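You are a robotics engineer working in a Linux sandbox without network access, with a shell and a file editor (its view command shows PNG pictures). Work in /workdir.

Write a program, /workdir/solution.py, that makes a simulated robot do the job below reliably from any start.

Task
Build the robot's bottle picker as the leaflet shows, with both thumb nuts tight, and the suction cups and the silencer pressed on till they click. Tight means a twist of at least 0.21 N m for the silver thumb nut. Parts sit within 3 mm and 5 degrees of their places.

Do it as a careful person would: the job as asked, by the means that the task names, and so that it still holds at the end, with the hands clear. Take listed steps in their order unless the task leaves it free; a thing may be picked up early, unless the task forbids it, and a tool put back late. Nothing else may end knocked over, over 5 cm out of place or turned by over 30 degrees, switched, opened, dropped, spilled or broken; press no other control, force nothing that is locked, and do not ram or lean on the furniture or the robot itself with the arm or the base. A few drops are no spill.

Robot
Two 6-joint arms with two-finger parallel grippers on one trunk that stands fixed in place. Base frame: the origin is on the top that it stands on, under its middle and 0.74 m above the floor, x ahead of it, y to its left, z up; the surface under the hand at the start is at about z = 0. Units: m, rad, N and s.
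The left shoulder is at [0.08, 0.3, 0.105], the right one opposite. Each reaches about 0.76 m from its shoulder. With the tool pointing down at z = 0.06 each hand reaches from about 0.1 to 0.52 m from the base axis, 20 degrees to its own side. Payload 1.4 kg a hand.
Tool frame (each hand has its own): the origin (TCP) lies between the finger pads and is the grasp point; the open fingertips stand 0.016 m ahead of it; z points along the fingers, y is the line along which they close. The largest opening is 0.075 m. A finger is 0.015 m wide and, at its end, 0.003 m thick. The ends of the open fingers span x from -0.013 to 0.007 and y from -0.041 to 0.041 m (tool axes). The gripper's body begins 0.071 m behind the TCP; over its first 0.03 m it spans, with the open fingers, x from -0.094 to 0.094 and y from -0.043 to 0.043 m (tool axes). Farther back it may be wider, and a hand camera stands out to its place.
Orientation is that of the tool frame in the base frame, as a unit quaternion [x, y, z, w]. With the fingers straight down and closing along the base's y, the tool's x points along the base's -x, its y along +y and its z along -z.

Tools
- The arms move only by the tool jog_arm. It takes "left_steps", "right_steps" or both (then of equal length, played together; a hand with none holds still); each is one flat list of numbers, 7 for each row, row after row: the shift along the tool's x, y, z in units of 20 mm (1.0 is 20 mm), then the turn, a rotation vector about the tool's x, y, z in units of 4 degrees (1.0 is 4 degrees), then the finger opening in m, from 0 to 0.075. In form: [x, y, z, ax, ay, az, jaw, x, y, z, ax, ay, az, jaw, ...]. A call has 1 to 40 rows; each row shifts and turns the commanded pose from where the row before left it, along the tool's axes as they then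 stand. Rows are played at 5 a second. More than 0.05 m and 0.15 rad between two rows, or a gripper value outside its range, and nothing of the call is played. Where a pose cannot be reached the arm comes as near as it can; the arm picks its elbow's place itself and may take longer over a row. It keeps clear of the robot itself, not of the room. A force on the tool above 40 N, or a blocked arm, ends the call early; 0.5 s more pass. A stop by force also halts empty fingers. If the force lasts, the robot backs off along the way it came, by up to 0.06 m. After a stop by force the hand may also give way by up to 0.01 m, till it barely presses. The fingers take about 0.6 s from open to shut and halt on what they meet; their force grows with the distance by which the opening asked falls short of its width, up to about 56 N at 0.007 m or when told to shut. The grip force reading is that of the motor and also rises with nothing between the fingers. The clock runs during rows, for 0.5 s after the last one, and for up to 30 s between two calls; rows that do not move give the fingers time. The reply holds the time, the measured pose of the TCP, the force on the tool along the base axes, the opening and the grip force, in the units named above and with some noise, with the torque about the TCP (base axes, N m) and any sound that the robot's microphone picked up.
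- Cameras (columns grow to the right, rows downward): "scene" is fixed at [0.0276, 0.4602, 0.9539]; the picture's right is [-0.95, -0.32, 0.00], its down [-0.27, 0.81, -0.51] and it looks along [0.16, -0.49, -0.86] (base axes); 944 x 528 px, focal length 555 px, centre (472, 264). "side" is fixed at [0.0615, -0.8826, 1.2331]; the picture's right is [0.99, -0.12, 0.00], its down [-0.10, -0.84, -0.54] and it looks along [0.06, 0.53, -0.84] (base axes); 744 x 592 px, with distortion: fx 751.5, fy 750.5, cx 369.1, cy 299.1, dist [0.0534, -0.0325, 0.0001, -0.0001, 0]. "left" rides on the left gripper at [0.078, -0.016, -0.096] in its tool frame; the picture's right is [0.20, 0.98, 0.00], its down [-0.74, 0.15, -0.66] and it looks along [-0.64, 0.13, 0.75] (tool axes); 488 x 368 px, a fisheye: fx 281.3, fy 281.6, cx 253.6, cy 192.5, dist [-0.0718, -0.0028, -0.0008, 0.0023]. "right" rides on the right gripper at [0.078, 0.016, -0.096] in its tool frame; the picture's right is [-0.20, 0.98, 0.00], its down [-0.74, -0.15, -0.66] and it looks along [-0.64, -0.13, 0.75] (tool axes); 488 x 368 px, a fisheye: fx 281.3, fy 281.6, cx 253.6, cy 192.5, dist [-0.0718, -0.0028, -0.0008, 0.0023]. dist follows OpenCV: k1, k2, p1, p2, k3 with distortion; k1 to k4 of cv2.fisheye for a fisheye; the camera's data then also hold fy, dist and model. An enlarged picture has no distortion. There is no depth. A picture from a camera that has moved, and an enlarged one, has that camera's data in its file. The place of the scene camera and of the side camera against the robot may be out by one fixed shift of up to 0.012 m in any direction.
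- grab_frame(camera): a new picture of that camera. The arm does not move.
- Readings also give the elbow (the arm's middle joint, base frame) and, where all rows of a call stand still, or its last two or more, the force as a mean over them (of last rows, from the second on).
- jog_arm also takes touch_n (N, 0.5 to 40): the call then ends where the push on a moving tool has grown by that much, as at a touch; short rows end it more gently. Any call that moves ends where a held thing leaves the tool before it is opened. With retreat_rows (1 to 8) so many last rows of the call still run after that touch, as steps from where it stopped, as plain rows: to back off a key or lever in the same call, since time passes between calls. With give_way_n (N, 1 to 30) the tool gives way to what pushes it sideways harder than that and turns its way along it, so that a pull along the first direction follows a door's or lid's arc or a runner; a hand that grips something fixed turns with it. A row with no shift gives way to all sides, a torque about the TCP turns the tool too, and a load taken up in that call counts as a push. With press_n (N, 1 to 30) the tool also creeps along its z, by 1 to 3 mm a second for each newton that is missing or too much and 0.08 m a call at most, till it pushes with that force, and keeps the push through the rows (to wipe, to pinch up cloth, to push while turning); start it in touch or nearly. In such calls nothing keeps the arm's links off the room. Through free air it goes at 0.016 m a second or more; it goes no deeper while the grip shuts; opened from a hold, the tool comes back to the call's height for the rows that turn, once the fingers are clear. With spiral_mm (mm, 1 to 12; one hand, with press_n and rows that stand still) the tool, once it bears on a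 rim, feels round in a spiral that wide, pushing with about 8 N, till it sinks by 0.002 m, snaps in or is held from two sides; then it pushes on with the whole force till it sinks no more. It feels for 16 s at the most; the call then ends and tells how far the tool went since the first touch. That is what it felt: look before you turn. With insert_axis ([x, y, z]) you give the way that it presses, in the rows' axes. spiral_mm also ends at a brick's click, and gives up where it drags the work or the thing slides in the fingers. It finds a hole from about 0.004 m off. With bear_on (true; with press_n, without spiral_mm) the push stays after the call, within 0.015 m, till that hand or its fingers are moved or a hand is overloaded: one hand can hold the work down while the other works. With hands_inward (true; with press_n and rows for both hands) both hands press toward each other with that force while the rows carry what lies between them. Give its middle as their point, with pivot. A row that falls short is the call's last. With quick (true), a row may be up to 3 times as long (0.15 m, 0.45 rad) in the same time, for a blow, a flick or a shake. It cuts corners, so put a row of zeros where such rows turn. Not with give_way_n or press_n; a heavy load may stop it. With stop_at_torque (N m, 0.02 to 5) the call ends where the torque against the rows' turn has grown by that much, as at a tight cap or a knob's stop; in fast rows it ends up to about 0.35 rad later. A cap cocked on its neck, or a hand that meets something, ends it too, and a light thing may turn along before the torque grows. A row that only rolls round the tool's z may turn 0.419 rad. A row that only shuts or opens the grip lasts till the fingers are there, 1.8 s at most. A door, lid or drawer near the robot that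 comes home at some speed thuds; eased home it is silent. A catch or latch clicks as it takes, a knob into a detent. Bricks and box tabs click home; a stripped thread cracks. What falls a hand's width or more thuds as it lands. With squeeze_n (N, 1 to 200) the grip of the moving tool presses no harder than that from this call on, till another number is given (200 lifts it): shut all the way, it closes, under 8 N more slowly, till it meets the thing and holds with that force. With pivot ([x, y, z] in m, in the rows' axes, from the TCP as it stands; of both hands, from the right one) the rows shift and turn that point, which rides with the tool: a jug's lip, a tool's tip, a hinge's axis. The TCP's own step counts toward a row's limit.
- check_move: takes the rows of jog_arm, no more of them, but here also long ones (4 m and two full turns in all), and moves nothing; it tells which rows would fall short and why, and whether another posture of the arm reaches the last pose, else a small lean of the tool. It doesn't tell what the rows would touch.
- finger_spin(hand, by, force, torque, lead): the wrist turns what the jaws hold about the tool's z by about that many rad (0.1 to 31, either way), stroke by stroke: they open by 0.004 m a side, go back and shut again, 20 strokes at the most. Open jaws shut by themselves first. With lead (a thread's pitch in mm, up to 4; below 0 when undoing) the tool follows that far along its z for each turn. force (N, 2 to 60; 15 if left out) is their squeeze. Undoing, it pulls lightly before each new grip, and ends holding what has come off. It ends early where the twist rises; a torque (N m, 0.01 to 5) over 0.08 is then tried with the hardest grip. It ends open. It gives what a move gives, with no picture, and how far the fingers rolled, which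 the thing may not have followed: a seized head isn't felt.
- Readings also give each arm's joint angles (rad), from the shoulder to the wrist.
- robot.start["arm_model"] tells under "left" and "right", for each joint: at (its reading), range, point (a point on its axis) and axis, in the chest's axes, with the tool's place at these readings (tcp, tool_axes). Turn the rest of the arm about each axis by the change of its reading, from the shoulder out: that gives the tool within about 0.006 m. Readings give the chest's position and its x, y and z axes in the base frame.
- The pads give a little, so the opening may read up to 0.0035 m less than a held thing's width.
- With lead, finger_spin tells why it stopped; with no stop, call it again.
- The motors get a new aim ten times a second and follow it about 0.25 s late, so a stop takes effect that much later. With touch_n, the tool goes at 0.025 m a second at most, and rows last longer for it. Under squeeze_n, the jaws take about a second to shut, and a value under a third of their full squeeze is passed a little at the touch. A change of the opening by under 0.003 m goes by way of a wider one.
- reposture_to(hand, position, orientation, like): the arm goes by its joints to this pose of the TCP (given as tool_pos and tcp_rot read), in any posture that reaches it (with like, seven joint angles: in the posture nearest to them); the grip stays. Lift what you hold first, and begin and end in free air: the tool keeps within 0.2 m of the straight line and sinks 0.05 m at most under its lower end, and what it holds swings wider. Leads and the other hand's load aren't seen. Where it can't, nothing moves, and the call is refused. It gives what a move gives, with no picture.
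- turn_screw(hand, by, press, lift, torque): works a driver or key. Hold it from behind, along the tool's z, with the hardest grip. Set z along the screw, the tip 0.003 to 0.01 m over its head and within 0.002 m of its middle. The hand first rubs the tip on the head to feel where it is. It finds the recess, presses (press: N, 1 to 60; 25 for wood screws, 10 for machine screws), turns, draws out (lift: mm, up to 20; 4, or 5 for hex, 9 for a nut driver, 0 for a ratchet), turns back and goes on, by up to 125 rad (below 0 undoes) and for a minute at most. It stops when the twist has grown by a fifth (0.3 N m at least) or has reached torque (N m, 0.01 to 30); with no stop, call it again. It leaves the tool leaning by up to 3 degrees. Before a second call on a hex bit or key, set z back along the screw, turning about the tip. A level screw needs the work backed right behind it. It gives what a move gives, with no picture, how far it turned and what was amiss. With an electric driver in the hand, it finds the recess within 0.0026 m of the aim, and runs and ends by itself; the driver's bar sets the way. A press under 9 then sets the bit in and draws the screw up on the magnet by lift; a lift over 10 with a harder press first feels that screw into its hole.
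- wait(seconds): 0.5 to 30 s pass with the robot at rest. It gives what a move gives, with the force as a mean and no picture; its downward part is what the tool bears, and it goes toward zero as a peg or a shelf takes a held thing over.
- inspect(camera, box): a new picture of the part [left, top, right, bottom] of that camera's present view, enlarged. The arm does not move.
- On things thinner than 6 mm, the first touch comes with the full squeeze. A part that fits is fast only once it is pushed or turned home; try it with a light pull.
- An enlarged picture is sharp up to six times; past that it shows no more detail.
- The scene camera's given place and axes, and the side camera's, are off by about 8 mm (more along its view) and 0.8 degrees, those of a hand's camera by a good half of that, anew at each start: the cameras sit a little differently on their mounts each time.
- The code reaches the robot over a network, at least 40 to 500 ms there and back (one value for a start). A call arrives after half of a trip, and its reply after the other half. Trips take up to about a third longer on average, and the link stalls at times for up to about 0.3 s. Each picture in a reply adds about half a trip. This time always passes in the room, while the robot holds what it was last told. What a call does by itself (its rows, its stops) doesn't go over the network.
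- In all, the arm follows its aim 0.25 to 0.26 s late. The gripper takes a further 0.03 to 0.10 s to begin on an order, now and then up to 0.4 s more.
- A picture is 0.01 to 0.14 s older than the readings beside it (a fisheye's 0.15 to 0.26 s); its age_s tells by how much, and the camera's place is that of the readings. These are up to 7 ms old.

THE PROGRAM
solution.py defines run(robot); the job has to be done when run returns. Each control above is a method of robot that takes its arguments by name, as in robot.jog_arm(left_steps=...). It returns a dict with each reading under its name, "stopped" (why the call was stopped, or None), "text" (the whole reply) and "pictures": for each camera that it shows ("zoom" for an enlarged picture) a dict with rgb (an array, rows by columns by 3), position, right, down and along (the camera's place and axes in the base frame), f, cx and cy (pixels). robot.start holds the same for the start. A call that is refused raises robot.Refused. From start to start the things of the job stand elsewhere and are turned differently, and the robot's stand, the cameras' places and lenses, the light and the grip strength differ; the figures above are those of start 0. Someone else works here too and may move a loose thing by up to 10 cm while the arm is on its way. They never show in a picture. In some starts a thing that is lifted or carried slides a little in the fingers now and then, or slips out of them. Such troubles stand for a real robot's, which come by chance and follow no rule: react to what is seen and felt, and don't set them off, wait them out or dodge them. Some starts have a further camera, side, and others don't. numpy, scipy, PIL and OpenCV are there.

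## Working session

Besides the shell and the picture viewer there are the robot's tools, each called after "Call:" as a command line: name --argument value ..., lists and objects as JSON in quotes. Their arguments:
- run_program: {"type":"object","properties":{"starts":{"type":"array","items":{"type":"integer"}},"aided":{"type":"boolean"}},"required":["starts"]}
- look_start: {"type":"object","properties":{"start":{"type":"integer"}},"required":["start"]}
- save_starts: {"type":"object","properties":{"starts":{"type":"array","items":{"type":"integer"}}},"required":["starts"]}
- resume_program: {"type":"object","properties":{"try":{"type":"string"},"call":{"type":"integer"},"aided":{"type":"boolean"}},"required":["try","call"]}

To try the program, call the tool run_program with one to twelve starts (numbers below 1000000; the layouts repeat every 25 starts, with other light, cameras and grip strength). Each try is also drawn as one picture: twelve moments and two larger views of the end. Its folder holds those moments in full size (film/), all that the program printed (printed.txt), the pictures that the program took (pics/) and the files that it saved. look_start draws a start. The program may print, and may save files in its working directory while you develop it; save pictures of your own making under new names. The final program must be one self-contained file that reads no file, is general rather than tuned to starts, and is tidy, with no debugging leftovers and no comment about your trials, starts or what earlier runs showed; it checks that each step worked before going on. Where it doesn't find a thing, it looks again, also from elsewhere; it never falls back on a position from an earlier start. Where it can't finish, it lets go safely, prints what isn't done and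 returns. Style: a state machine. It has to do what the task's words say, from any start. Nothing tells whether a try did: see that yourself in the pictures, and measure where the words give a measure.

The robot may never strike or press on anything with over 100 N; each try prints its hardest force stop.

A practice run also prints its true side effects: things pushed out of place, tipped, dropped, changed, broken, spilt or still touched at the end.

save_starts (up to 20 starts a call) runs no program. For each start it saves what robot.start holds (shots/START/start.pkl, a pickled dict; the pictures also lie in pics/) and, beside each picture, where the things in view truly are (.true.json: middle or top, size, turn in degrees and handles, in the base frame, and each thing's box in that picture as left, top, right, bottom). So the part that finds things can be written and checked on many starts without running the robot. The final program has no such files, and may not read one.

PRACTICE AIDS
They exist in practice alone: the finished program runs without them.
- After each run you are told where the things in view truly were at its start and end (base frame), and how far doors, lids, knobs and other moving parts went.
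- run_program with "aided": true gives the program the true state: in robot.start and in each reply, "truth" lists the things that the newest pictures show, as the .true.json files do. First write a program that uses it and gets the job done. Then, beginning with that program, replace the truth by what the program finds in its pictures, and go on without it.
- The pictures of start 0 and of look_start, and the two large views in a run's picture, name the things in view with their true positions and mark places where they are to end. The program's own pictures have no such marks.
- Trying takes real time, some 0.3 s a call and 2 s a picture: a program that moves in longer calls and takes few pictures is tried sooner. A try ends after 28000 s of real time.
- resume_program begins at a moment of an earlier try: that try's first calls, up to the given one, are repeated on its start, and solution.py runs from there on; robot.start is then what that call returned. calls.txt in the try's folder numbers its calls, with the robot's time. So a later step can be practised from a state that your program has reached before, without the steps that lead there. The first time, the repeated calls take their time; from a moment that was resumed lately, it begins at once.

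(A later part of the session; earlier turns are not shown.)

```bash
cd /workdir && cat src/a_base.py src/b_shapes.py
```

```text
"""Builds the bottle picker: stems, keeper plate, thumb nuts, silencer, suction cups.

Lengths are in metres unless a table is scaled by MM. Poses are 4x4 matrices in the cell frame: its
origin lies on the table under the middle of the manifold bar, x points to the leaflet, z up.
"""
import itertools
from collections import namedtuple

import cv2
import numpy as np
from scipy.optimize import least_squares
from scipy.spatial import ConvexHull
from scipy.spatial.transform import Rotation

MM = 1e-3
DEG = np.pi / 180
UP = np.array([0.0, 0.0, 1.0])


# ------------------------------------------------------------------------------------------ geometry

def rot_x(a):
    c, s = np.cos(a), np.sin(a)
    return np.array([[1, 0, 0], [0, c, -s], [0, s, c]])


def rot_y(a):
    c, s = np.cos(a), np.sin(a)
    return np.array([[c, 0, s], [0, 1, 0], [-s, 0, c]])


def rot_z(a):
    c, s = np.cos(a), np.sin(a)
    return np.array([[c, -s, 0], [s, c, 0], [0, 0, 1]])


def rot_exp(vector):
    return cv2.Rodrigues(np.asarray(vector, float))[0]


def rot_log(matrix):
    return Rotation.from_matrix(matrix[:3, :3]).as_rotvec()


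def norm(v):
    return np.linalg.norm(v, axis=-1)


def unit(v):
    return v / (norm(v)[..., None] + 1e-12)


def angle_between(a, b):
    return np.arctan2(norm(np.cross(a, b)), np.dot(a, b))


def swing(a, b):
    """The smallest rotation that takes direction a to direction b."""
    axis = np.cross(a, b)
    if norm(axis) < 1e-9:
        axis = np.cross(a, [0.6, 0.8, 0.0])
    return rot_exp(unit(axis) * angle_between(a, b))


def pose(rotation=np.eye(3), position=(0, 0, 0)):
    T = np.eye(4)
    T[:3, :3], T[:3, 3] = rotation, position
    return T


def shift(x=0.0, y=0.0, z=0.0):
    return pose(position=(x, y, z))


def twist(x):
    """Pose from a rotation vector followed by a shift."""
    return pose(rot_exp(x[:3]), x[3:6])


def untwist(T):
    return np.r_[rot_log(T), T[:3, 3]]


def inverse(T):
    return pose(T[:3, :3].T, -T[:3, :3].T @ T[:3, 3])


def apply(T, points):
    return np.asarray(points) @ T[:3, :3].T + T[:3, 3]


def turned(T, rotation, about=None):
    """T rotated in the outer frame about a point, by default its own origin."""
    about = T[:3, 3] if about is None else about
    return pose(rotation, about - rotation @ about) @ T


def blend(A, B, t):
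    turn = rot_log(A[:3, :3].T @ B[:3, :3])
    return pose(A[:3, :3] @ rot_exp(turn * t), A[:3, 3] + t * (B[:3, 3] - A[:3, 3]))


def wrap(angle):
    return (angle + np.pi) % (2 * np.pi) - np.pi


class Solid:
    """A convex body, used for lines of sight and for clearances."""

    def __init__(self, corners, planes=None):
        self.corners = np.asarray(corners, float)
        if planes is None:
            planes = np.unique(ConvexHull(self.corners).equations.round(7), axis=0)
        self.planes = planes
        self.centre = self.corners.mean(0)
        self.radius = norm(self.corners - self.centre).max()

    def at(self, T):
        normals = self.planes[:, :3] @ T[:3, :3].T
        return Solid(apply(T, self.corners), np.c_[normals, self.planes[:, 3] - normals @ T[:3, 3]])

    def distance(self, points):
        return (points @ self.planes[:, :3].T + self.planes[:, 3]).max(-1)

    def hides(self, points, eye):
        outside = points @ self.planes[:, :3].T + self.planes[:, 3]
        rate = (eye - points) @ self.planes[:, :3].T + 1e-12
        crossing = -outside / rate
        enter = np.where(rate < 0, crossing, 0).max(-1)
        leave = np.where(rate > 0, crossing, 1).min(-1)
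        return leave > np.maximum(enter, 0) + 1e-4


def box(xs, ys, zs):
    return Solid(np.array(list(itertools.product(xs, ys, zs))) * MM)


def rod(a, b, radius):
    a, b = np.asarray(a, float), np.asarray(b, float)
    turns = np.arange(12) * np.pi / 6
    ring = radius * np.c_[np.cos(turns), np.sin(turns), 0 * turns] @ swing(UP, b - a).T
    return Solid(np.vstack([a + ring, b + ring]))


def hidden(points, eye, solids):
    """Which points the solids hide from the eye."""
    out = np.zeros(len(points), bool)
    if len(points):
        rays = unit(points - eye)
        for solid in solids:
            to = solid.centre - eye
            if to @ to - max((rays @ to).max(), 0) ** 2 < solid.radius ** 2:
                out |= solid.hides(points, eye)
    return out
# ------------------------------------------------------------------------- shapes of parts and fixture
# An edge table has one row per sample: point (3), tangent (3), colour (3). The colour weights give a
# channel that is higher to the left of the tangent; zeros mean that any change of colour counts.

ANY = np.zeros(3)
LIGHT = np.ones(3) / 3
DARK = -LIGHT
YELLOW = np.array([0.6, 0.4, -1.0])


def ring_edge(centre, radius, count, colour=ANY):
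    a = np.arange(count) * 2 * np.pi / count
    points = (np.array(centre) + radius * np.c_[np.cos(a), np.sin(a), 0 * a]) * MM
    return np.c_[points, -np.sin(a), np.cos(a), 0 * a, np.tile(colour, (count, 1))]


def line_edge(a, b, count, colour=ANY):
    a, b = np.array(a) * MM, np.array(b) * MM
    t = (np.arange(count)[:, None] + 1) / (count + 1)
    return np.c_[a + t * (b - a), np.tile(np.r_[unit(b - a), colour], (count, 1))]


def border_edge(xs, ys, z, colour, spacing=9):
    corners = np.array([(xs[0], ys[0], z), (xs[1], ys[0], z), (xs[1], ys[1], z), (xs[0], ys[1], z)], float)
    return np.vstack([line_edge(a, b, int(norm(b - a) / spacing), colour)
                      for a, b in zip(corners, np.roll(corners, -1, 0))])


def far_side(border, eye):
    """The part of a top face's border that stands against the background."""
    return border[(np.cross(border[:, 3:6], UP) * unit(eye - border[:, :3])).sum(1) < -0.02]


def place_edges(T, edges):
    return np.c_[apply(T, edges[:, :3]), edges[:, 3:6] @ T[:3, :3].T, edges[:, 6:]]


class Lathe:
    """A turned part. Its frame has the origin in its foot and z along its axis; tables are (r, z) in mm."""

    def __init__(self, name, outer, rings, hull, grip, bore=()):
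        self.name = name
        self.outer, self.bore = np.array(outer) * MM, np.reshape(bore, (-1, 2)) * MM
        self.radius, self.height = self.outer.max(0)
        self.width, self.grip = 2 * grip[0] * MM, grip[1] * MM
        self.rings = np.vstack([ring_edge((0, 0, z), r, int(14 + 2.5 * r)) for r, z in rings])
        self.solids = [rod(UP * low * MM, UP * high * MM, r * MM) for r, low, high in hull]
        self.flanks = np.array([(*(a + t * (b - a)), (b[0] - a[0]) / (b[1] - a[1]))
                                for a, b in zip(self.outer, self.outer[1:]) if b[1] - a[1] > 2.5 * MM
                                for t in np.linspace(0, 1, int(norm(b - a) / (2 * MM)) + 2)[1:-1]])

    def edges(self, eye):
        """Rims and silhouette as seen from a point given in the part's frame."""
        r, z, slope = self.flanks.T
        cosine = (r + slope * (eye[2] - z)) / (np.hypot(eye[0], eye[1]) + 1e-9)
        r, z, slope, cosine = (v[abs(cosine) < 0.9] for v in (r, z, slope, cosine))
        tables = [self.rings]
        for side in (-1, 1):
            a = np.arctan2(eye[1], eye[0]) + side * np.arccos(cosine)
            out = np.c_[np.cos(a), np.sin(a)]
            tables.append(np.c_[out * r[:, None], z, unit(np.c_[out * slope[:, None], 1 + 0 * z]),
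                                np.zeros((len(z), 3))])
        edges = np.vstack(tables)
        steps = np.geomspace(0.4 * MM, 60 * MM, 30)[:, None]
        ray = edges[:, None, :3] + unit(eye - edges[:, None, :3]) * steps
        r, z = np.hypot(ray[..., 0], ray[..., 1]), ray[..., 2]
        inside = r < np.interp(z, self.outer[:, 1], self.outer[:, 0], left=0, right=0) - 0.1 * MM
        if len(self.bore):
            hollow = r < np.interp(z, self.bore[:, 1], self.bore[:, 0]) + 0.1 * MM
            inside = ~hollow & np.where(hollow[:, :1], (z > 0) & (z < self.height), inside)
        return edges[~inside.any(1)]


STEM = Lathe("cup stem",
             [(5.2, 0), (6, 1), (6, 13), (11, 13), (11, 17), (7, 17), (7, 44.2), (6.2, 45.2), (4, 45.2),
              (4, 52.3), (2.8, 54.3)],
             rings=[(5.2, 0), (6, 5), (6, 7), (11, 13), (11, 17), (7, 17), (6.2, 45.2), (4, 45.2),
                    (2.8, 54.3), (1.75, 54.3)],
             hull=[(6, 0, 13), (11, 13, 17), (7, 17, 45), (4, 45, 54.3)], grip=(7, 37))
SILENCER = Lathe("silencer",
                 [(4.2, 0), (5, 1), (5, 10.7), (9.5, 10.7), (9.5, 17), (9, 17), (9, 48), (7.3, 51)],
                 rings=[(4.2, 0), (9.5, 10.7), (9, 17.2), (7.3, 51)],
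                 hull=[(5, 0, 11), (9.5, 11, 51)], grip=(9, 36))
NUT = Lathe("thumb nut", [(8, 0), (8, 5.2), (13.8, 5.2), (13.8, 15.4), (13.3, 16)],
            rings=[(8, 0), (5.2, 0), (13.8, 5.2), (13.33, 16), (5.2, 16)],
            hull=[(8, 0, 5), (14, 5, 16)], grip=(14, 20))
CUP = Lathe("suction cup", [(10, 0), (10, 9.2), (17.2, 13.6), (12.2, 17.4), (19, 24)],
            rings=[(10, 0), (4, 0), (17.2, 13.6), (19, 24), (9.5, 17.1), (4, 10.3)],
            hull=[(10, 0, 11), (19.5, 11, 24)], grip=(19.5, 24),
            bore=[(4, 0), (4, 10.3), (14, 13.6), (9.5, 17.1), (19, 24)])

HOLES = (-125, -75, -25, 25, 75, 125)
STUDS = (-175, 175)
PORT = 60
BAR_TOP = 45


class Plate:
    """The keeper plate. Its frame has the origin in the middle of its underside and y along it."""
    name, width, grip, height = "keeper plate", 40 * MM, 8 * MM, 8 * MM
    solids = [box((-19.7, 19.7), (-192.7, 192.7), (0, 7.7))]
    holes = np.vstack([ring_edge((0, y, 8), 7.7, 20, DARK) for y in HOLES]
                      + [ring_edge((0, y, 8), 4.6, 12, DARK) for y in STUDS])
    border = border_edge((-20, 20), (-193, 193), 8, LIGHT)

    def edges(self, eye):
        return np.vstack([self.holes, far_side(self.border, eye)])


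KEEPER = Plate()
KEEPER_REST = shift(-105 * MM, 0, 12 * MM)

FIXTURE_RINGS = np.vstack(
    [ring_edge((0, y, BAR_TOP), 6.05, 20, DARK) for y in HOLES]
    + [ring_edge((PORT, 0, BAR_TOP), 12, 24, YELLOW), ring_edge((PORT, 0, BAR_TOP), 6.1, 12, -YELLOW)]
    + [ring_edge((x, y, 18), 6.3, 12, DARK) for x in (-35, 15) for y in (270, 320, 370)])
FIXTURE_BORDERS = np.vstack([
    border_edge((-26, 26), (-194.7, 194.7), BAR_TOP, DARK), border_edge((26, 81.8), (-29.8, 29.8), BAR_TOP, DARK),
    border_edge((-54.8, 54.8), (-74.7, 74.7), 7.5, YELLOW), border_edge((-55, 35), (250, 390), 18, LIGHT),
    border_edge((-133, -97), (312, 348), 15, LIGHT)])
FIXTURE_BORDERS = FIXTURE_BORDERS[box((24, 28), (-32, 32), (40, 50)).distance(FIXTURE_BORDERS[:, :3]) > 0]
FIXTURE_SOLIDS = (
    [box((-25.7, 25.7), (-194.4, 194.4), (18, 44.7)), box((0, 81.5), (-29.5, 29.5), (18, 44.7)),
     box((-54.5, 54.5), (-74.4, 74.4), (0, 7.2)), rod(UP * 7 * MM, UP * 18 * MM, 41 * MM),
     box((-54.7, 34.7), (250.3, 389.7), (0, 17.7)), box((-22, 2), (230, 410), (0, 4)),
     box((-132.7, -97.3), (312.3, 347.7), (0, 14.7)), box((-127, -103), (292, 368), (0, 4))]
    + [box((-135, -75), (y - 6, y + 6), (0, 11.7)) for y in (-149, 149)]
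    + [rod((0, y * MM, 45 * MM), (0, y * MM, top * MM), r * MM) for y in STUDS for r, top in ((9.5, 49), (4, 66))])
LEAFLET = Solid(np.array([(x, y, z) for x, z in ((152, 0), (304, 268), (330, 0)) for y in (-180, 250)]) * MM)
TABLE = np.array([(-400, -700), (395, 700)]) * MM


def fixture_edges(eye):
    return np.vstack([FIXTURE_RINGS, far_side(FIXTURE_BORDERS, eye)])


# The gripper, in the tool frame. A finger's y counts from its pad; rows are (z, back x, front x, thickness).
FINGER = [(14, -5.5, 5.44, 2.82), (-13.5, -26, 5.69, 7.62), (-51, -62, 6.03, 23.17), (-71, -92, 6, 25)]
FINGER_SOLIDS = {side: [Solid(np.array([(x, side * y, z + 1) for z, back, front, thick in pair
                                        for x in (back - 1, front + 1) for y in (0.3, thick + 1)]) * MM)
                        for pair in zip(FINGER, FINGER[1:])] for side in (-1, 1)}
PALM = box((-92, 8), (-62, 62), (-95, -60))


def gripper_solids(opening):
    return [PALM] + [s.at(shift(y=side * opening / 2)) for side in (-1, 1) for s in FINGER_SOLIDS[side]]


def finger_edges(opening):
    """The outline of both fingers as the hand's own camera sees it."""
    tip, knee, root = (np.array([front, thick + opening / 2 / MM, z]) for z, _, front, thick in FINGER[:3])
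    mirror = np.array([1, -1, 1])
    spans = [(tip - (0, 1.7, 0), tip, 3), (tip, knee, 14), (knee, (knee + root) / 2, 12)]
    return np.vstack([line_edge(b, a, n, DARK) for a, b, n in spans]
                     + [line_edge(a * mirror, b * mirror, n, DARK) for a, b, n in spans])
```

```bash
cd /workdir && cat src/c_vision.py src/d_hand.py
```

```text
# -------------------------------------------------------------------------------------------- vision

Fit = namedtuple("Fit", "x information count support")


def sample(image, pixels):
    pixels = np.asarray(pixels, np.float32)
    values = cv2.remap(image, pixels.reshape(len(pixels), -1, 2), None, cv2.INTER_LINEAR,
                       borderMode=cv2.BORDER_REPLICATE)
    return values.reshape(pixels.shape[:-1] + image.shape[2:])


def pixel_grid(reach, step):
    line = np.arange(-int(reach / step), int(reach / step) + 1) * step
    return np.stack(np.meshgrid(line, line), -1).reshape(-1, 2).astype(np.float32)


class View:
    """A picture with its lens. `given` is the reported camera pose (base frame), `T` the estimated one."""

    def __init__(self, picture):
        self.rgb = picture["rgb"][..., :3]
        self.image = self.rgb.astype(np.float32)
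        self.size = np.array(self.rgb.shape[1::-1])
        u, _, vt = np.linalg.svd(np.array([picture["right"], picture["down"], picture["along"]], float).T)
        self.given = self.T = pose(u @ vt, picture["position"])
        self.focal = np.array([picture["f"], picture.get("fy", picture["f"])], float)
        self.centre = np.array([picture["cx"], picture["cy"]]) - 0.5
        self.fisheye = picture.get("model") == "fisheye"
        k = np.zeros(5) if picture.get("dist") is None else np.array(picture["dist"], float)
        self.warp = np.r_[k[3::-1], 1] if self.fisheye else np.r_[k[[4, 1, 0]], 1]
        self.fields = {}

    @property
    def eye(self):
        return self.T[:3, 3]

    def lens(self, points):
        """Pixels of points in the camera frame."""
        off = np.hypot(points[..., 0], points[..., 1]) + 1e-12
        r = np.arctan2(off, points[..., 2])
        if not self.fisheye:
            r = np.tan(np.minimum(r, 1.5))
        scale = r * np.polyval(self.warp, np.minimum(r * r, 1.5)) / off
        return points[..., :2] * scale[..., None] * self.focal + self.centre

    def pixels(self, points):
        return self.lens(apply(inverse(self.T), points))

    def rays(self, pixels):
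        m = (np.asarray(pixels, float) - self.centre) / self.focal
        r = bent = norm(m)
        for _ in range(6):
            r = bent / np.polyval(self.warp, np.minimum(r * r, 1.5))
        a = (r if self.fisheye else np.arctan(r))[..., None]
        return np.concatenate([unit(m) * np.sin(a), np.cos(a)], -1) @ self.T[:3, :3].T

    def on_plane(self, pixels, z):
        rays = self.rays(pixels)
        return self.eye + rays * (z - self.eye[2]) / np.minimum(rays[..., 2:], -1e-3)

    def inside(self, pixels, border=3):
        ok = ((pixels > border) & (pixels < self.size - 1 - border)).all(-1)
        return ok & (norm(pixels - self.centre) < 0.94 * self.focal[0]) if self.fisheye else ok

    def scale(self, point):
        """Pixels per metre at a point."""
        across = unit(np.cross(point - self.eye, self.T[:3, 1])) * MM
        return norm(self.pixels(point + across) - self.pixels(point)) / MM

    def trace(self, C, edges):
        """Pixels and left-hand normals of edges whose frame has the pose C in the camera."""
        pixels = self.lens(apply(C, edges[:, :3]))
        along = unit(self.lens(apply(C, edges[:, :3] + 1e-5 * edges[:, 3:6])) - pixels)
        return pixels, along[:, ::-1] * (1, -1)

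    def field(self, blur):
        """Edge direction as a doubled angle; its length nears 1 where an edge stands out of the grain."""
        if blur not in self.fields:
            smooth = cv2.GaussianBlur(np.sqrt(self.image + 8), (0, 0), blur)
            gx, gy = cv2.Scharr(smooth, -1, 1, 0), cv2.Scharr(smooth, -1, 0, 1)
            xx, yy, xy = (gx * gx).sum(-1), (gy * gy).sum(-1), (gx * gy).sum(-1)
            floor = max(12 * np.percentile((xx + yy)[::3, ::3], 35), 3 / blur ** 2)
            self.fields[blur] = np.dstack([xx - yy, 2 * xy]) / (xx + yy + np.float32(floor))[..., None]
        return self.fields[blur]

    def slide(self, C, edges, offsets, blur):
        """How well the edges match the picture at each pixel offset, from -1 to 1."""
        pixels, normals = self.trace(C, edges)
        ok = self.inside(pixels)
        if ok.sum() < 8:
            return np.zeros(len(offsets))
        nx, ny = normals[ok].T.astype(np.float32)
        found = sample(self.field(blur), pixels[ok, None].astype(np.float32) + offsets)
        return ((nx * nx - ny * ny) @ found[..., 0] + 2 * nx * ny @ found[..., 1]) / (ok.sum() + 5)

    def find_edges(self, pixels, normals, colours, reach):
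        """Offsets along the normals to the picture's edges, and which of them were found."""
        steps = np.arange(-reach - 1.5, reach + 1.6, 0.5)
        line = pixels[:, None] + steps[:, None] * normals[:, None]
        along = normals[:, None, ::-1] * (1, -1)
        profile = sum(sample(self.image, line + k * along) for k in (-1, 0, 1)) / 3
        change, steps = profile[:, 4:] - profile[:, :-4], steps[2:-2]
        strength = np.where(colours.any(1)[:, None], (change * colours[:, None]).sum(-1), norm(change) / 1.7)
        before, peak, after = strength[:, :-2], strength[:, 1:-1], strength[:, 2:]
        merit = np.sqrt(np.maximum(peak, 0)) * np.exp(-0.5 * (steps[1:-1] / reach) ** 2)
        merit *= (peak >= before) & (peak >= after) & (peak > 3.5)
        rows, best = np.arange(len(pixels)), merit.argmax(1)
        a, b, c = before[rows, best], peak[rows, best], after[rows, best]
        return steps[best + 1] + 0.25 * (a - c) / np.minimum(a - 2 * b + c, -1e-6), merit[rows, best] > 0

    def fit(self, edges_at, pose_at, sigma, reaches, start=None):
        """Fits parameters with zero-mean priors so that a model's edges lie on the picture's.

        pose_at(x) is the model's pose in the camera and edges_at(x) its visible edges.
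        """
        sigma = np.asarray(sigma, float)
        x = np.zeros(len(sigma)) if start is None else np.array(start, float)
        result = Fit(x, np.zeros((len(x), len(x))), 0, 0.0)
        for reach in reaches:
            edges = edges_at(x)
            pixels, normals = self.trace(pose_at(x), edges)
            ok = self.inside(pixels)
            if ok.sum() < 8:
                break
            edges, pixels, normals = edges[ok], pixels[ok], normals[ok]
            offsets, found = self.find_edges(pixels, normals, edges[:, 6:], reach)
            slopes = np.array([((self.lens(apply(pose_at(x + 1e-5 * e), edges[:, :3])) - pixels) * normals).sum(1)
                               for e in np.eye(len(x))]).T / 1e-5
            step = np.zeros(len(x))
            for width in np.geomspace(reach / 2, max(reach / 6, 0.4), 5):
                weight = found / (1 + ((offsets - slopes @ step) / width) ** 2) / max(width, 0.6) ** 2
                information = slopes.T @ (slopes * weight[:, None])
                step = np.linalg.solve(information + np.diag(sigma ** -2),
                                       slopes.T @ (weight * offsets) - x / sigma ** 2)
            x = x + step
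            agree = found & (abs(offsets - slopes @ step) < 0.8)
            result = Fit(x, information, int(agree.sum()), float(agree.mean()))
        return result


def seen_edges(shape, T, eye, solids):
    """A part's edges, in its own frame, that neither it nor the solids hide."""
    edges = shape.edges(apply(inverse(T), eye))
    return edges[~hidden(apply(T, edges[:, :3]), eye, solids)]


def locate_camera(view, landmarks, turn, move):
    """Corrects view.T, uncertain by about `turn` and `move`, on landmarks(eye). Returns the fit."""
    guess, start, reaches = view.T, np.zeros(6), (3, 2, 2)
    edges = landmarks(view.eye)
    edges = edges[view.inside(view.pixels(edges[:, :3]))]
    if len(edges) < 20:
        return Fit(start, np.zeros((6, 6)), 0, 0.0)
    distance = np.median(norm(edges[:, :3] - view.eye))
    doubt = 2.5 * view.focal[0] * np.hypot(turn, move / distance)
    if doubt > 3:
        offsets, best, reaches = pixel_grid(min(doubt, 70), 2), -1, (6, 4, 3, 2, 2)
        rolls = np.arange(-round(turn / 0.015), round(turn / 0.015) + 1) * 0.03
        zooms = np.arange(-round(move / distance / 0.03), round(move / distance / 0.03) + 1) * 0.04 * distance
        for roll, zoom in itertools.product(rolls, zooms):
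            trial = twist([0, 0, roll, 0, 0, zoom])
            scores = view.slide(inverse(guess @ trial), edges[::1 + len(edges) // 250], offsets, 2.0)
            if scores.max() > best:
                du, dv = offsets[scores.argmax()] / view.focal
                best, start = scores.max(), untwist(trial @ twist([dv, -du, 0, 0, 0, 0]))
        if len(rolls) > 1:
            reaches = (10, 8) + reaches
    fit = view.fit(lambda x: landmarks(apply(guess, x[3:])), lambda x: inverse(guess @ twist(x)),
                   [turn] * 3 + [move] * 3, reaches, start)
    view.T = guess @ twist(fit.x)
    return fit


def locate_part(view, shape, guess, sigma, solids, search=0.0):
    """Fits a part's pose. sigma is its uncertainty as a twist about its middle, in its own axes.

    A search of that many metres slides it along its x and y first. Returns the pose and the fit.
    """
    middle = guess @ shift(z=shape.height / 2)
    camera, scale = inverse(view.T), view.scale(middle[:3, 3])

    def pose_at(x):
        return middle @ twist(x) @ shift(z=-shape.height / 2)

    def edges_at(x):
        return seen_edges(shape, pose_at(x), view.eye, solids)

    start = np.zeros(6)
    if search:
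        loose = np.array(sigma[3:])
        for reach, step, blur in ((search * scale, max(2, search * scale / 30), 2.0), (5, 1, 1.2)):
            offsets = pixel_grid(reach, step)
            offset = offsets[view.slide(camera @ pose_at(start), edges_at(start), offsets, blur).argmax()]
            goal = view.pixels(apply(middle, start[3:])) + offset
            for _ in range(3):
                here = view.pixels(apply(middle, start[3:]))
                slopes = (view.pixels(apply(middle, start[3:] + MM * np.eye(3))) - here).T / MM
                start[3:] += loose * (np.linalg.pinv(slopes * loose) @ (goal - here))
    fit = view.fit(edges_at, lambda x: camera @ pose_at(x), sigma,
                   [max(2, k * scale * MM) for k in (1.2, 0.8, 0.5, 0.3, 0.3)], start)
    return pose_at(fit.x), fit
# ---------------------------------------------------------------------------------------------- arms
# Joint angles are base yaw, shoulder, elbow, wrist pitch, wrist tilt and roll; all zero with the upper
# arm upright, the forearm level and the fingers down.

FINGERS_DOWN = np.diag([-1.0, 1.0, -1.0])
LINKS = np.array([(20, 0, 0), (0, 0, 264), (245, 0, 60), (0, 0, -74), (0, 0, 0), (-44, 0, -166.3)]) * MM
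JOINTS = ((rot_z, 2), (rot_y, 1), (rot_y, 1), (rot_y, 1), (rot_x, 0), (rot_z, 2))
JOINT_LOW = np.array([-2.55, -1.52, -1.25, -3.09, -1.52, -2.05])
JOINT_HIGH = np.array([2.55, 2.05, 1.47, -0.035, 1.52, 2.05])
LINK_WEIGHTS = np.array([0, 8, 9, 7, 0, 8])
WIDE_OPEN = 0.075


def tool_pose(position, yaw=0.0, lean=0.0):
    """Fingers down with the camera behind; a positive lean tips them forward, away from the camera."""
    return pose(rot_z(yaw) @ rot_y(-lean) @ FINGERS_DOWN, position)


def arm_chain(angles):
    """The tool pose, the joint positions (and the TCP) and the joint axes, from the shoulder's base."""
    R, points, axes = np.eye(3), [np.zeros(3)], []
    for (rotation, axis), link, angle in zip(JOINTS, LINKS, angles):
        axes.append(R[:, axis])
        R = R @ rotation(angle)
        points.append(points[-1] + R @ link)
    return pose(R @ FINGERS_DOWN, points[-1]), np.array(points), np.array(axes)


def arm_angles(T):
    """Inverse of arm_chain. A pose that is too far away gives an elbow beyond its limit."""
    R = T[:3, :3] @ FINGERS_DOWN
    wrist = T[:3, 3] - R @ LINKS[5]
    yaw = np.arctan2(wrist[1], wrist[0])
    M = rot_z(-yaw) @ R
    pitch = np.arctan2(M[0, 2], M[2, 2])
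    out = np.hypot(wrist[0], wrist[1]) - LINKS[0, 0] - LINKS[3, 2] * np.sin(pitch)
    high = wrist[2] - LINKS[3, 2] * np.cos(pitch)
    span, upper, fore = np.hypot(out, high), LINKS[1, 2], np.hypot(LINKS[2, 0], LINKS[2, 2])
    at_shoulder = np.arccos(min(1, (upper ** 2 + span ** 2 - fore ** 2) / (2 * upper * span)))
    at_elbow = np.arccos(min(1, max(-1, (upper ** 2 + fore ** 2 - span ** 2) / (2 * upper * fore))))
    shoulder = np.arctan2(out, high) - at_shoulder
    elbow = np.pi - at_elbow - np.arctan2(LINKS[2, 0], LINKS[2, 2])
    return np.array([yaw, shoulder, elbow, pitch - shoulder - elbow,
                     np.arctan2(-M[1, 2], np.hypot(M[1, 0], M[1, 1])), np.arctan2(M[1, 0], M[1, 1])])


def gravity_torques(angles):
    _, points, axes = arm_chain(angles)
    moments = np.cumsum((LINK_WEIGHTS[:, None] * (points[:-1] + points[1:]) / 2)[::-1], 0)[::-1]
    levers = moments - np.cumsum(LINK_WEIGHTS[::-1])[::-1, None] * points[:-1]
    return levers[:, 0] * axes[:, 1] - levers[:, 1] * axes[:, 0]


class ArmModel:
    """Maps an arm's readings to where its hand truly is, learnt from what its camera sees.

    Parameters: joint offsets (6), twist of the base (6), twist of the camera mount (6), joint sag (6).
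    """
    SIGMA = np.r_[0.02, 0.02, 0.03, 0.07, 0.05, 0.05, 0.012, 0.012, 0.02, 0.02, 0.02, 0.01,
                  [0.007] * 3, [0.006] * 3, 1e-6, 0.001, 0.002, 0.005, 0.005, 1e-6]
    SAG = np.array([0, 0.0008, 0.0025, 0.009, 0.004, 0])

    def __init__(self, base, mount):
        self.first_base, self.first_mount = base, mount
        self.sightings, self.mount_sightings = [], []
        self.use(np.zeros(len(self.SIGMA)))

    def use(self, x):
        self.x, self.offsets, self.sag = x, x[:6], self.SAG + x[18:]
        self.base, self.mount = self.first_base @ twist(x[6:12]), self.first_mount @ twist(x[12:18])

    def true_angles(self, angles):
        return angles + self.offsets + self.sag * gravity_torques(angles)

    def tool(self, angles):
        return self.base @ arm_chain(self.true_angles(angles))[0]

    def angles(self, T):
        true = arm_angles(inverse(self.base) @ T)
        return true - self.offsets - self.sag * gravity_torques(true - self.offsets)

    def margin(self, T):
        """How far the tightest joint is from its limit at a pose."""
        angles = self.angles(T)
        stretch = arm_angles(inverse(self.base) @ T)[2] - JOINT_LOW[2] - 0.2
        return min((angles - JOINT_LOW).min(), (JOINT_HIGH - angles).min(), stretch)

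    @staticmethod
    def weights(information, turn, move):
        covariance = np.linalg.inv(information + np.eye(6)) + np.diag([turn ** 2] * 3 + [move ** 2] * 3)
        return np.linalg.cholesky(np.linalg.inv(covariance)).T

    def add_sighting(self, angles, camera, information):
        self.sightings.append((angles, gravity_torques(angles), inverse(camera),
                               self.weights(information, 0.002, 0.5 * MM)))

    def add_mount(self, mount, information):
        self.mount_sightings.append((inverse(mount), self.weights(information, 0.002, 0.3 * MM)))

    def misfits(self):
        return [weights @ untwist(camera @ self.base @ arm_chain(angles + self.offsets + self.sag * load)[0]
                                  @ self.mount) for angles, load, camera, weights in self.sightings]

    def solve(self):
        def residuals(x):
            self.use(x)
            seen = [r / (1 + r @ r / 25) ** 0.35 for r in self.misfits()]
            mounts = [weights @ untwist(mount @ self.mount) for mount, weights in self.mount_sightings]
            return np.concatenate([x / self.SIGMA] + seen + mounts)

        self.use(least_squares(residuals, self.x, x_scale=self.SIGMA, max_nfev=12, ftol=1e-3).x)


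class Hand:
    """One arm with its gripper and camera. All poses that it takes and gives are true ones."""

    def __init__(self, link, name, base):
        self.link, self.name = link, name
        self.side = 1 if name == "left" else -1
        joints = np.array(link.reading["arm_model"][name]["point"])
        self.root = shift(*(np.r_[joints[0, :2], joints[1, 2]] + link.reading["chest position"]).round(3))
        self.lens = View(link.reading["pictures"][name])
        self.model = ArmModel(base @ self.root, inverse(self.read_pose) @ self.lens.given)
        self.aim, self.jaw = self.read_pose, WIDE_OPEN
        self.held, self.hold = None, None
        self.trim = np.eye(4)

    def read(self, key):
        return np.array(self.link.reading[f"{self.name}_{key}"])

    @property
    def read_pose(self):
        return pose(Rotation.from_quat(self.read("tcp_rot")).as_matrix(), self.read("tool_pos"))

    @property
    def angles(self):
        return arm_angles(inverse(self.root) @ self.read_pose)

    @property
    def T(self):
        """The tool's pose: the arm model, trimmed by the last sight of the fixture from nearby."""
        return self.trim @ self.model.tool(self.angles)

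    @property
    def goal(self):
        return self.trim @ self.model.tool(arm_angles(inverse(self.root) @ self.aim))

    @property
    def opening(self):
        return float(self.read("width"))

    def rows(self, path, step):
        """Rows for jog_arm that lead the aim through the poses of a path."""
        rows = []
        for T in path:
            goal = self.root @ arm_chain(self.model.angles(inverse(self.trim) @ T))[0]
            whole = untwist(inverse(self.aim) @ goal)
            count = int(max(norm(whole[:3]) / 0.14, norm(whole[3:]) / step)) + 1
            start = self.aim
            for k in range(count):
                ahead = blend(start, goal, (k + 1) / count)
                x = untwist(inverse(self.aim) @ ahead)
                rows.append([*(x[3:] / 0.02), *(x[:3] / (4 * DEG)), self.jaw])
                self.aim = ahead
        return rows

    def move(self, *path, jaw=None, step=0.03, rest=0, **options):
        """Plays a path, then `rest` still rows. Returns why it was stopped, or None."""
        self.jaw = self.jaw if jaw is None else float(np.clip(jaw, 0, WIDE_OPEN))
        rows = self.rows(path, step) + [[0] * 6 + [self.jaw]] * rest
        stopped = None
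        while rows and not stopped:
            steps, rows = [float(v) for row in rows[:40] for v in row], rows[40:]
            stopped = self.link.call("jog_arm", **{self.name + "_steps": steps}, **options)["stopped"]
        lag = untwist(inverse(self.aim) @ self.read_pose)
        if stopped or norm(lag[:3]) > 1.3 * DEG or norm(lag[3:]) > 2.5 * MM:
            self.aim = self.read_pose
        return stopped

    def look(self, point=None, span=None):
        """A picture of the hand camera: the whole view, or `span` metres round a point enlarged."""
        self.lens.T = self.T @ self.model.mount
        view = self.link.picture(self.name, self.lens, point, span)
        view.T = self.lens.T
        return view

    def solids(self):
        """The gripper, as it hides things from its own camera."""
        T = self.T
        return [solid.at(T) for solid in gripper_solids(self.opening)]


class Link:
    """The connection to the robot: keeps the newest readings and what was heard."""

    def __init__(self, robot):
        self.robot, self.reading, self.heard = robot, robot.start, ""

    def call(self, name, **arguments):
        reply = getattr(self.robot, name)(**arguments)
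        if "left_tool_pos" in reply:
            self.reading = reply
        return reply

    def picture(self, camera, lens, point=None, span=None):
        if point is None:
            return View(self.call("grab_frame", camera=camera)["pictures"][camera])
        half = np.minimum(lens.scale(point) * span / 2, lens.size / 2 - 1)
        middle = np.clip(lens.pixels(point), half, lens.size - half)
        corners = [int(round(v)) for v in (*(middle - half), *(middle + half))]
        return View(self.call("inspect", camera=camera, box=corners)["pictures"]["zoom"])
```

```bash
cd /workdir && cat dev/devlog.py dev/build.py dev/base0.py dev/cam0.py dev/mont.py; cat solution.py | head -150
```

```text
# ---- development harness
import pickle as _pk, time as _tm
np.set_printoptions(precision=2, suppress=True, linewidth=200)
cv2.setNumThreads(1)
_LOG = {}
def dbg(*a):
    if 'f' not in _LOG: _LOG['f'] = open('dbg.txt', 'w')
    print('[%d]' % _LOG.get('n', 0), *[round(float(x), 2) if isinstance(x, (float, np.floating)) else x for x in a], file=_LOG['f'], flush=True)
def keep(tag, **kw):
    if 'k' not in _LOG: _LOG['k'] = open('keep.pkl', 'wb')
    _pk.dump((_LOG.get('n', 0), tag, kw), _LOG['k']); _LOG['k'].flush()
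_STD = ('t:', 'left_', 'right_', 'chest', 'left joints', 'right joints', 'taken')
class Logged:
    def __init__(s, robot):
        s.r = robot; s.start = robot.start; s.Refused = robot.Refused; s.f = open('log.pkl', 'wb'); _LOG['n'] = 0; s.put('start', {}, robot.start)
    def put(s, name, kw, r):
        d = {k: v for k, v in r.items() if k != 'pictures'}
        d['pictures'] = {c: {k: v for k, v in p.items() if k != 'rgb'} for c, p in r.get('pictures', {}).items()}
        if 'truth' in r: _LOG['truth'] = r['truth']
        _pk.dump((_LOG['n'], name, kw, d, None, _tm.time()), s.f); s.f.flush()
        odd = [l for l in r['text'].split('\n') if not l.startswith(_STD) and 'times; it has' not in l]
        if odd or r.get('stopped'): dbg('   >>', name, {k: v for k, v in kw.items() if 'steps' not in k}, r.get('stopped'), odd)
    def __getattr__(s, name):
        def f(**kw):
            _LOG['n'] += 1; r = getattr(s.r, name)(**kw); s.put(name, kw, r); return r
        return f
"""build.py [files...]: core + harness + experiment files;  build.py dev: whole program with harness;  build.py final"""
import sys,glob,re,ast
src=sorted(glob.glob('/workdir/src/*.py'));a=sys.argv[1:]
text='\n\n'.join(open(f).read() for f in src)
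if a==['final']:
    lines=text.split('\n');drop=set()
    for n in ast.walk(ast.parse(text)):
        if isinstance(n,ast.Expr) and isinstance(n.value,ast.Call) and getattr(n.value.func,'id','') in('dbg','keep'):drop|=set(range(n.lineno-1,n.end_lineno))
    out='\n'.join(l for i,l in enumerate(lines) if i not in drop)
else:
    out=text+open('/workdir/dev/devlog.py').read()+''.join('\n'+open('/workdir/'+f).read() for f in a if f not in('dev','lib'))+'\n_run=run\ndef run(robot): _run(Logged(robot))\n'
open('/workdir/dev/lib.py','w').write(text+'\nnp.set_printoptions(precision=2,suppress=True,linewidth=200)\ndef dbg(*a):pass\ndef keep(*a,**k):pass\n')
if a!=['lib']:
    compile(out,'solution.py','exec');open('/workdir/solution.py','w').write(out)
import numpy as np, cv2, pickle, time
from scipy.spatial.transform import Rotation as Rot
np.set_printoptions(precision=4,suppress=True,linewidth=170)
SIDE={'left':1.0,'right':-1.0}
DOWN=np.diag([-1.,1.,-1.])
LOW=np.array([-2.55,-1.50,-1.50,-3.07,-1.50,-2.03]); HIGH=np.array([2.55,2.03,1.45,-0.04,1.50,2.03])
def rx(a): c,s=np.cos(a),np.sin(a); return np.array([[1,0,0],[0,c,-s],[0,s,c]])
def ry(a): c,s=np.cos(a),np.sin(a); return np.array([[c,0,s],[0,1,0],[-s,0,c]])
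def rz(a): c,s=np.cos(a),np.sin(a); return np.array([[c,-s,0],[s,c,0],[0,0,1]])
def rexp(v): return cv2.Rodrigues(np.asarray(v,float))[0]
def rlog(R): return Rot.from_matrix(R).as_rotvec()
def pose(R,p):
    T=np.eye(4);T[:3,:3]=R;T[:3,3]=p;return T
def inv(T): return pose(T[:3,:3].T,-T[:3,:3].T@T[:3,3])
def root(h): return np.array([0.06,0.3*SIDE[h],0.105])
def canon(h,q):
    s=SIDE[h];return np.array([-s*q[0],q[1],q[3]-np.pi/2,q[4]-np.pi/2,s*(q[5]-np.pi/2),s*q[6]])
def chain(h,a):
    R=np.eye(3);p=root(h);P=[];A=[]
    for f,ax,off,x in zip((rz,ry,ry,ry,rx,rz),(2,1,1,1,0,2),([.02,0,0],[0,0,.264],[.245,0,.06],[0,0,-.074],[0,0,0],[-.044,0,-.1663]),a):
        P.append(p);A.append(R[:,ax]);R=R@f(x);p=p+R@off
    return pose(R@DOWN,p),np.array(P),np.array(A)
def fk(h,a): return chain(h,a)[0]
def ik(h,T):
    R=T[:3,:3]@DOWN; w=T[:3,3]-R@[-.044,0,-.1663]-root(h)
    a1=np.arctan2(w[1],w[0]); M=rz(-a1)@R
    a5=np.arcsin(np.clip(-M[1,2],-1,1)); ph=np.arctan2(M[0,2],M[2,2]); a6=np.arctan2(M[1,0],M[1,1])
    r=np.hypot(w[0],w[1])-.02+.074*np.sin(ph); z=w[2]+.074*np.cos(ph)
    d=np.hypot(r,z);L1=.264;L2=np.hypot(.245,.06)
    if not 0.03<d<L1+L2-1e-4: return None
    a2=np.arctan2(r,z)-np.arccos((L1*L1+d*d-L2*L2)/(2*L1*d))
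    a3=np.pi-np.arccos((L1*L1+L2*L2-d*d)/(2*L1*L2))-np.arctan2(.245,.06)
    return np.array([a1,a2,a3,ph-a2-a3,a5,a6])
def margin(h,T):
    a=ik(h,T)
    return -1 if a is None else min((a-LOW).min(),(HIGH-a).min())
def down(p,yaw=0,pitch=0,roll=0): return pose(rz(yaw)@ry(pitch)@rx(roll)@DOWN,p)
def meas(r,h): return pose(Rot.from_quat(r[h+'_tcp_rot']).as_matrix(),r[h+'_tool_pos'])
def rows(A,B,jaw,step=0.03,turn=0.12,n=None):
    dp=B[:3,3]-A[:3,3];dr=rlog(A[:3,:3].T@B[:3,:3])
    n=n or max(1,int(np.ceil(max(np.linalg.norm(dp)/step,np.linalg.norm(dr)/turn))))
    out=[];R=A[:3,:3]
    for i in range(n):
        out.append([*(R.T@dp/n/0.02),*(np.degrees(dr/n)/4),jaw]);R=R@rexp(dr/n)
    return out
def flat(r): return [float(x) for row in r for x in row]
class Log:
    def __init__(s,robot):
        s.r=robot;s.start=robot.start;s.Refused=robot.Refused;s.n=0;s.f=open('log.pkl','wb');s.put('start',{},robot.start)
    def put(s,name,kw,r):
        d={k:v for k,v in r.items() if k!='pictures'}
        d['pictures']={c:{k:v for k,v in p.items() if k!='rgb'} for c,p in r.get('pictures',{}).items()}
        pickle.dump((s.n,name,kw,d,getattr(s,'tag',None) if 'tag' in s.__dict__ else None,time.time()),s.f);s.f.flush()
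    def __getattr__(s,name):
        def f(**kw):
            s.n+=1;r=getattr(s.r,name)(**kw);s.put(name,kw,r);return r
        return f
def load(run):
    f=open(f'/workdir/runs/{run}/log.pkl','rb');L=[]
    while True:
        try:L.append(pickle.load(f))
        except EOFError:return L
class Arm:
    def __init__(s,robot,h):
        s.r=robot;s.h=h;s.cmd=meas(robot.start,h);s.jaw=.075;s.last=robot.start
    def go(s,T,jaw=None,rest=1,step=.03,turn=.12,**kw):
        if jaw is not None:s.jaw=jaw
        rw=rows(s.cmd,T,s.jaw,step,turn)+[[0]*6+[s.jaw]]*rest
        s.r.tag=(s.h,T)
        s.last=s.r.jog_arm(**{s.h+'_steps':flat(rw)},**kw);s.cmd=T
        return s.last
    @property
    def T(s): return meas(s.last,s.h)
from base0 import *
import json,glob,os
from PIL import Image
class View:
    def __init__(s,d,rgb=None):
        s.d=d;s.rgb=d.get('rgb') if rgb is None else rgb
        U,_,Vt=np.linalg.svd(np.array([d['right'],d['down'],d['along']],float).T)
        s.T=pose(U@Vt,d['position']);s.T0=s.T.copy()
        s.f=np.array([d['f'],d.get('fy',d['f'])]);s.c=np.array([d['cx'],d['cy']])-0.5;s.model=d.get('model');s.k=d.get('dist')
    def px(s,P,T=None):
        T=s.T if T is None else T
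        Q=(np.asarray(P,float)-T[:3,3])@T[:3,:3]
        if s.model=='fisheye':
            r=np.hypot(Q[...,0],Q[...,1])+1e-12;t=np.arctan2(r,Q[...,2]);t2=t*t;k=s.k
            m=Q[...,:2]*(t*(1+t2*(k[0]+t2*(k[1]+t2*(k[2]+t2*k[3]))))/r)[...,None]
        else:
            m=Q[...,:2]/np.maximum(Q[...,2:],1e-3)
            if s.model=='radial':
                k=s.k;r2=np.minimum((m*m).sum(-1,keepdims=True),1);m=m*(1+r2*(k[0]+r2*(k[1]+r2*k[4])))
        return m*s.f+s.c
    def ray(s,u):
        m=(np.asarray(u,float)-s.c)/s.f;r=np.linalg.norm(m,axis=-1,keepdims=True)+1e-12
        if s.model=='fisheye':
            t=r;k=s.k
            for _ in range(8): t2=t*t;t=r/(1+t2*(k[0]+t2*(k[1]+t2*(k[2]+t2*k[3]))))
        else: t=np.arctan(r)
        return np.concatenate([m/r*np.sin(t),np.cos(t)],-1)@s.T[:3,:3].T
    def on(s,u,z):
        d=s.ray(u);return s.T[:3,3]+d*((z-s.T[2,3])/d[...,2:])
def view(f):
    return View(json.load(open(f[:-4]+'.json')),np.array(Image.open(f).convert('RGB')))
def views(run):
    """(call no, camera, kind, view, last readings)"""
    L=load(run);fs=sorted([f for f in glob.glob(f'/workdir/runs/{run}/pics/*.png') if not os.path.basename(f).startswith('000')],key=lambda f:int(os.path.basename(f).split('_')[0]));out=[];k=0
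    for n,name,kw,d,tag,t in L:
        if 'left_tool_pos' in d: last=d
        if name in('grab_frame','inspect'):
            v=view(fs[k]);v.file=fs[k];k+=1;v.n=n;v.cam=kw['camera'];v.zoom=name=='inspect';v.read=last;v.tag=tag;v.truth=d.get('truth');out.append(v)
    return out
import sys
from PIL import Image, ImageDraw
def mont(files,out,cols,scale=1.0,crop=None):
    ims=[Image.open(f).convert('RGB') for f in files]
    if crop: ims=[i.crop(crop) for i in ims]
    w,h=max(i.size[0] for i in ims),max(i.size[1] for i in ims); w=int(w*scale);h=int(h*scale)
    rows=(len(ims)+cols-1)//cols
    M=Image.new('RGB',(w*cols,h*rows))
    for k,(i,f) in enumerate(zip(ims,files)):
        i=i.resize((int(i.size[0]*scale),int(i.size[1]*scale)),Image.LANCZOS)
        ImageDraw.Draw(i).text((3,3),'/'.join(f.split('/')[-3:]).replace('pics/',''),fill=(255,255,0))
        M.paste(i,((k%cols)*w,(k//cols)*h))
    M.save(out)
if __name__=='__main__':
    mont(sys.argv[4:],sys.argv[1],int(sys.argv[2]),float(sys.argv[3]))
import numpy as np, cv2, pickle, time
from scipy.spatial.transform import Rotation as Rot
np.set_printoptions(precision=4,suppress=True,linewidth=170)
SIDE={'left':1.0,'right':-1.0}
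DOWN=np.diag([-1.,1.,-1.])
LOW=np.array([-2.55,-1.50,-1.50,-3.07,-1.50,-2.03]); HIGH=np.array([2.55,2.03,1.45,-0.04,1.50,2.03])
def rx(a): c,s=np.cos(a),np.sin(a); return np.array([[1,0,0],[0,c,-s],[0,s,c]])
def ry(a): c,s=np.cos(a),np.sin(a); return np.array([[c,0,s],[0,1,0],[-s,0,c]])
def rz(a): c,s=np.cos(a),np.sin(a); return np.array([[c,-s,0],[s,c,0],[0,0,1]])
def rexp(v): return cv2.Rodrigues(np.asarray(v,float))[0]
def rlog(R): return Rot.from_matrix(R).as_rotvec()
def pose(R,p):
    T=np.eye(4);T[:3,:3]=R;T[:3,3]=p;return T
def inv(T): return pose(T[:3,:3].T,-T[:3,:3].T@T[:3,3])
def root(h): return np.array([0.06,0.3*SIDE[h],0.105])
def canon(h,q):
    s=SIDE[h];return np.array([-s*q[0],q[1],q[3]-np.pi/2,q[4]-np.pi/2,s*(q[5]-np.pi/2),s*q[6]])
def chain(h,a):
    R=np.eye(3);p=root(h);P=[];A=[]
    for f,ax,off,x in zip((rz,ry,ry,ry,rx,rz),(2,1,1,1,0,2),([.02,0,0],[0,0,.264],[.245,0,.06],[0,0,-.074],[0,0,0],[-.044,0,-.1663]),a):
        P.append(p);A.append(R[:,ax]);R=R@f(x);p=p+R@off
    return pose(R@DOWN,p),np.array(P),np.array(A)
def fk(h,a): return chain(h,a)[0]
def ik(h,T):
    R=T[:3,:3]@DOWN; w=T[:3,3]-R@[-.044,0,-.1663]-root(h)
    a1=np.arctan2(w[1],w[0]); M=rz(-a1)@R
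    a5=np.arcsin(np.clip(-M[1,2],-1,1)); ph=np.arctan2(M[0,2],M[2,2]); a6=np.arctan2(M[1,0],M[1,1])
    r=np.hypot(w[0],w[1])-.02+.074*np.sin(ph); z=w[2]+.074*np.cos(ph)
    d=np.hypot(r,z);L1=.264;L2=np.hypot(.245,.06)
    if not 0.03<d<L1+L2-1e-4: return None
    a2=np.arctan2(r,z)-np.arccos((L1*L1+d*d-L2*L2)/(2*L1*d))
    a3=np.pi-np.arccos((L1*L1+L2*L2-d*d)/(2*L1*L2))-np.arctan2(.245,.06)
    return np.array([a1,a2,a3,ph-a2-a3,a5,a6])
def margin(h,T):
    a=ik(h,T)
    return -1 if a is None else min((a-LOW).min(),(HIGH-a).min())
def down(p,yaw=0,pitch=0,roll=0): return pose(rz(yaw)@ry(pitch)@rx(roll)@DOWN,p)
def meas(r,h): return pose(Rot.from_quat(r[h+'_tcp_rot']).as_matrix(),r[h+'_tool_pos'])
def rows(A,B,jaw,step=0.03,turn=0.12,n=None):
    dp=B[:3,3]-A[:3,3];dr=rlog(A[:3,:3].T@B[:3,:3])
    n=n or max(1,int(np.ceil(max(np.linalg.norm(dp)/step,np.linalg.norm(dr)/turn))))
    out=[];R=A[:3,:3]
    for i in range(n):
        out.append([*(R.T@dp/n/0.02),*(np.degrees(dr/n)/4),jaw]);R=R@rexp(dr/n)
    return out
def flat(r): return [float(x) for row in r for x in row]
class Log:
    def __init__(s,robot):
        s.r=robot;s.start=robot.start;s.Refused=robot.Refused;s.n=0;s.f=open('log.pkl','wb');s.put('start',{},robot.start)
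    def put(s,name,kw,r):
        d={k:v for k,v in r.items() if k!='pictures'}
        d['pictures']={c:{k:v for k,v in p.items() if k!='rgb'} for c,p in r.get('pictures',{}).items()}
        pickle.dump((s.n,name,kw,d,getattr(s,'tag',None) if 'tag' in s.__dict__ else None,time.time()),s.f);s.f.flush()
    def __getattr__(s,name):
        def f(**kw):
            s.n+=1;r=getattr(s.r,name)(**kw);s.put(name,kw,r);return r
        return f
def load(run):
    f=open(f'/workdir/runs/{run}/log.pkl','rb');L=[]
    while True:
        try:L.append(pickle.load(f))
        except EOFError:return L
class Arm:
    def __init__(s,robot,h):
        s.r=robot;s.h=h;s.cmd=meas(robot.start,h);s.jaw=.075;s.last=robot.start
    def go(s,T,jaw=None,rest=1,step=.03,turn=.12,**kw):
        if jaw is not None:s.jaw=jaw
        rw=rows(s.cmd,T,s.jaw,step,turn)+[[0]*6+[s.jaw]]*rest
        s.r.tag=(s.h,T)
        s.last=s.r.jog_arm(**{s.h+'_steps':flat(rw)},**kw);s.cmd=T
        return s.last
    @property
    def T(s): return meas(s.last,s.h)
import json,glob,os
from PIL import Image
class View:
    def __init__(s,d,rgb=None):
        s.d=d;s.rgb=d.get('rgb') if rgb is None else rgb
        U,_,Vt=np.linalg.svd(np.array([d['right'],d['down'],d['along']],float).T)
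        s.T=pose(U@Vt,d['position']);s.T0=s.T.copy()
        s.f=np.array([d['f'],d.get('fy',d['f'])]);s.c=np.array([d['cx'],d['cy']])-0.5;s.model=d.get('model');s.k=d.get('dist')
    def px(s,P,T=None):
        T=s.T if T is None else T
        Q=(np.asarray(P,float)-T[:3,3])@T[:3,:3]
        if s.model=='fisheye':
            r=np.hypot(Q[...,0],Q[...,1])+1e-12;t=np.arctan2(r,Q[...,2]);t2=t*t;k=s.k
            m=Q[...,:2]*(t*(1+t2*(k[0]+t2*(k[1]+t2*(k[2]+t2*k[3]))))/r)[...,None]
        else:
            m=Q[...,:2]/np.maximum(Q[...,2:],1e-3)
            if s.model=='radial':
                k=s.k;r2=np.minimum((m*m).sum(-1,keepdims=True),1);m=m*(1+r2*(k[0]+r2*(k[1]+r2*k[4])))
        return m*s.f+s.c
    def ray(s,u):
        m=(np.asarray(u,float)-s.c)/s.f;r=np.linalg.norm(m,axis=-1,keepdims=True)+1e-12
        if s.model=='fisheye':
            t=r;k=s.k
            for _ in range(8): t2=t*t;t=r/(1+t2*(k[0]+t2*(k[1]+t2*(k[2]+t2*k[3]))))
        else: t=np.arctan(r)
        return np.concatenate([m/r*np.sin(t),np.cos(t)],-1)@s.T[:3,:3].T
    def on(s,u,z):
        d=s.ray(u);return s.T[:3,3]+d*((z-s.T[2,3])/d[...,2:])
def run(robot):
    robot=Log(robot)
    arms={h:Arm(robot,h) for h in SIDE}
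    X={h:inv(meas(robot.start,h))@View(robot.start['pictures'][h]).T for h in SIDE}
    def zoom(h,p,half):
        v=View(robot.start['pictures'][h])
        if h in SIDE: v.T=arms[h].T@X[h]
        u=v.px(p);robot.inspect(camera=h,box=[float(x) for x in(*(u-half),*(u+half))])
    def look(h,p,yaw,pitch,back,z,half=45):
        a=arms[h];T=down(np.array([p[0],p[1],z])-back*rz(yaw)[:,0],yaw,pitch);U=T.copy();U[2,3]=.13
        print(h,p,round(margin(h,T),2))
        if margin(h,T)<0:return
        a.go(U);a.go(T,rest=2);robot.grab_frame(camera=h);zoom(h,p,half);a.go(U)
    look('left',[.43,.313,.027],0.1,-.7,.03,.05,55)
    look('left',[.43,.313,.027],0.1,0,0,.08,50)
    look('left',[.416,.051,.026],-1.1,-.7,.07,.06)
    look('left',[.335,.125,.05],-.9,-.7,.03,.06,40)
    look('left',[.335,.125,.05],-.9,0,.0,.09,40)
    look('left',[.395,-.05,.05],-.8,-.2,.0,.09,40)
    look('right',[.29,-.386,.008],-1.3,-.7,.04,.03,40)
    look('right',[.29,-.386,.008],-.4,0,.0,.05,40)
    look('right',[.243,-.549,.014],-1.3,-.7,.06,.03)
    look('right',[.243,-.549,.014],-1.,0,.0,.06)
    look('right',[.23,-.2,.02],.5,0,.0,.05,80)
    arms['left'].go(down([.3,.06,.14],0))
    arms['right'].go(down([.3,-.08,.14],np.pi/2,-.8),rest=2);robot.grab_frame(camera='right');zoom('right',[.3,.06,.19],130);zoom('right',[.31,.06,.17],70)
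    zoom('scene',[.3,.06,.2],80);zoom('side',[.3,.06,.2],80)
    arms['left'].go(down([.3,.06,.14],-np.pi/2),rest=2);zoom('right',[.3,.06,.19],130)
```

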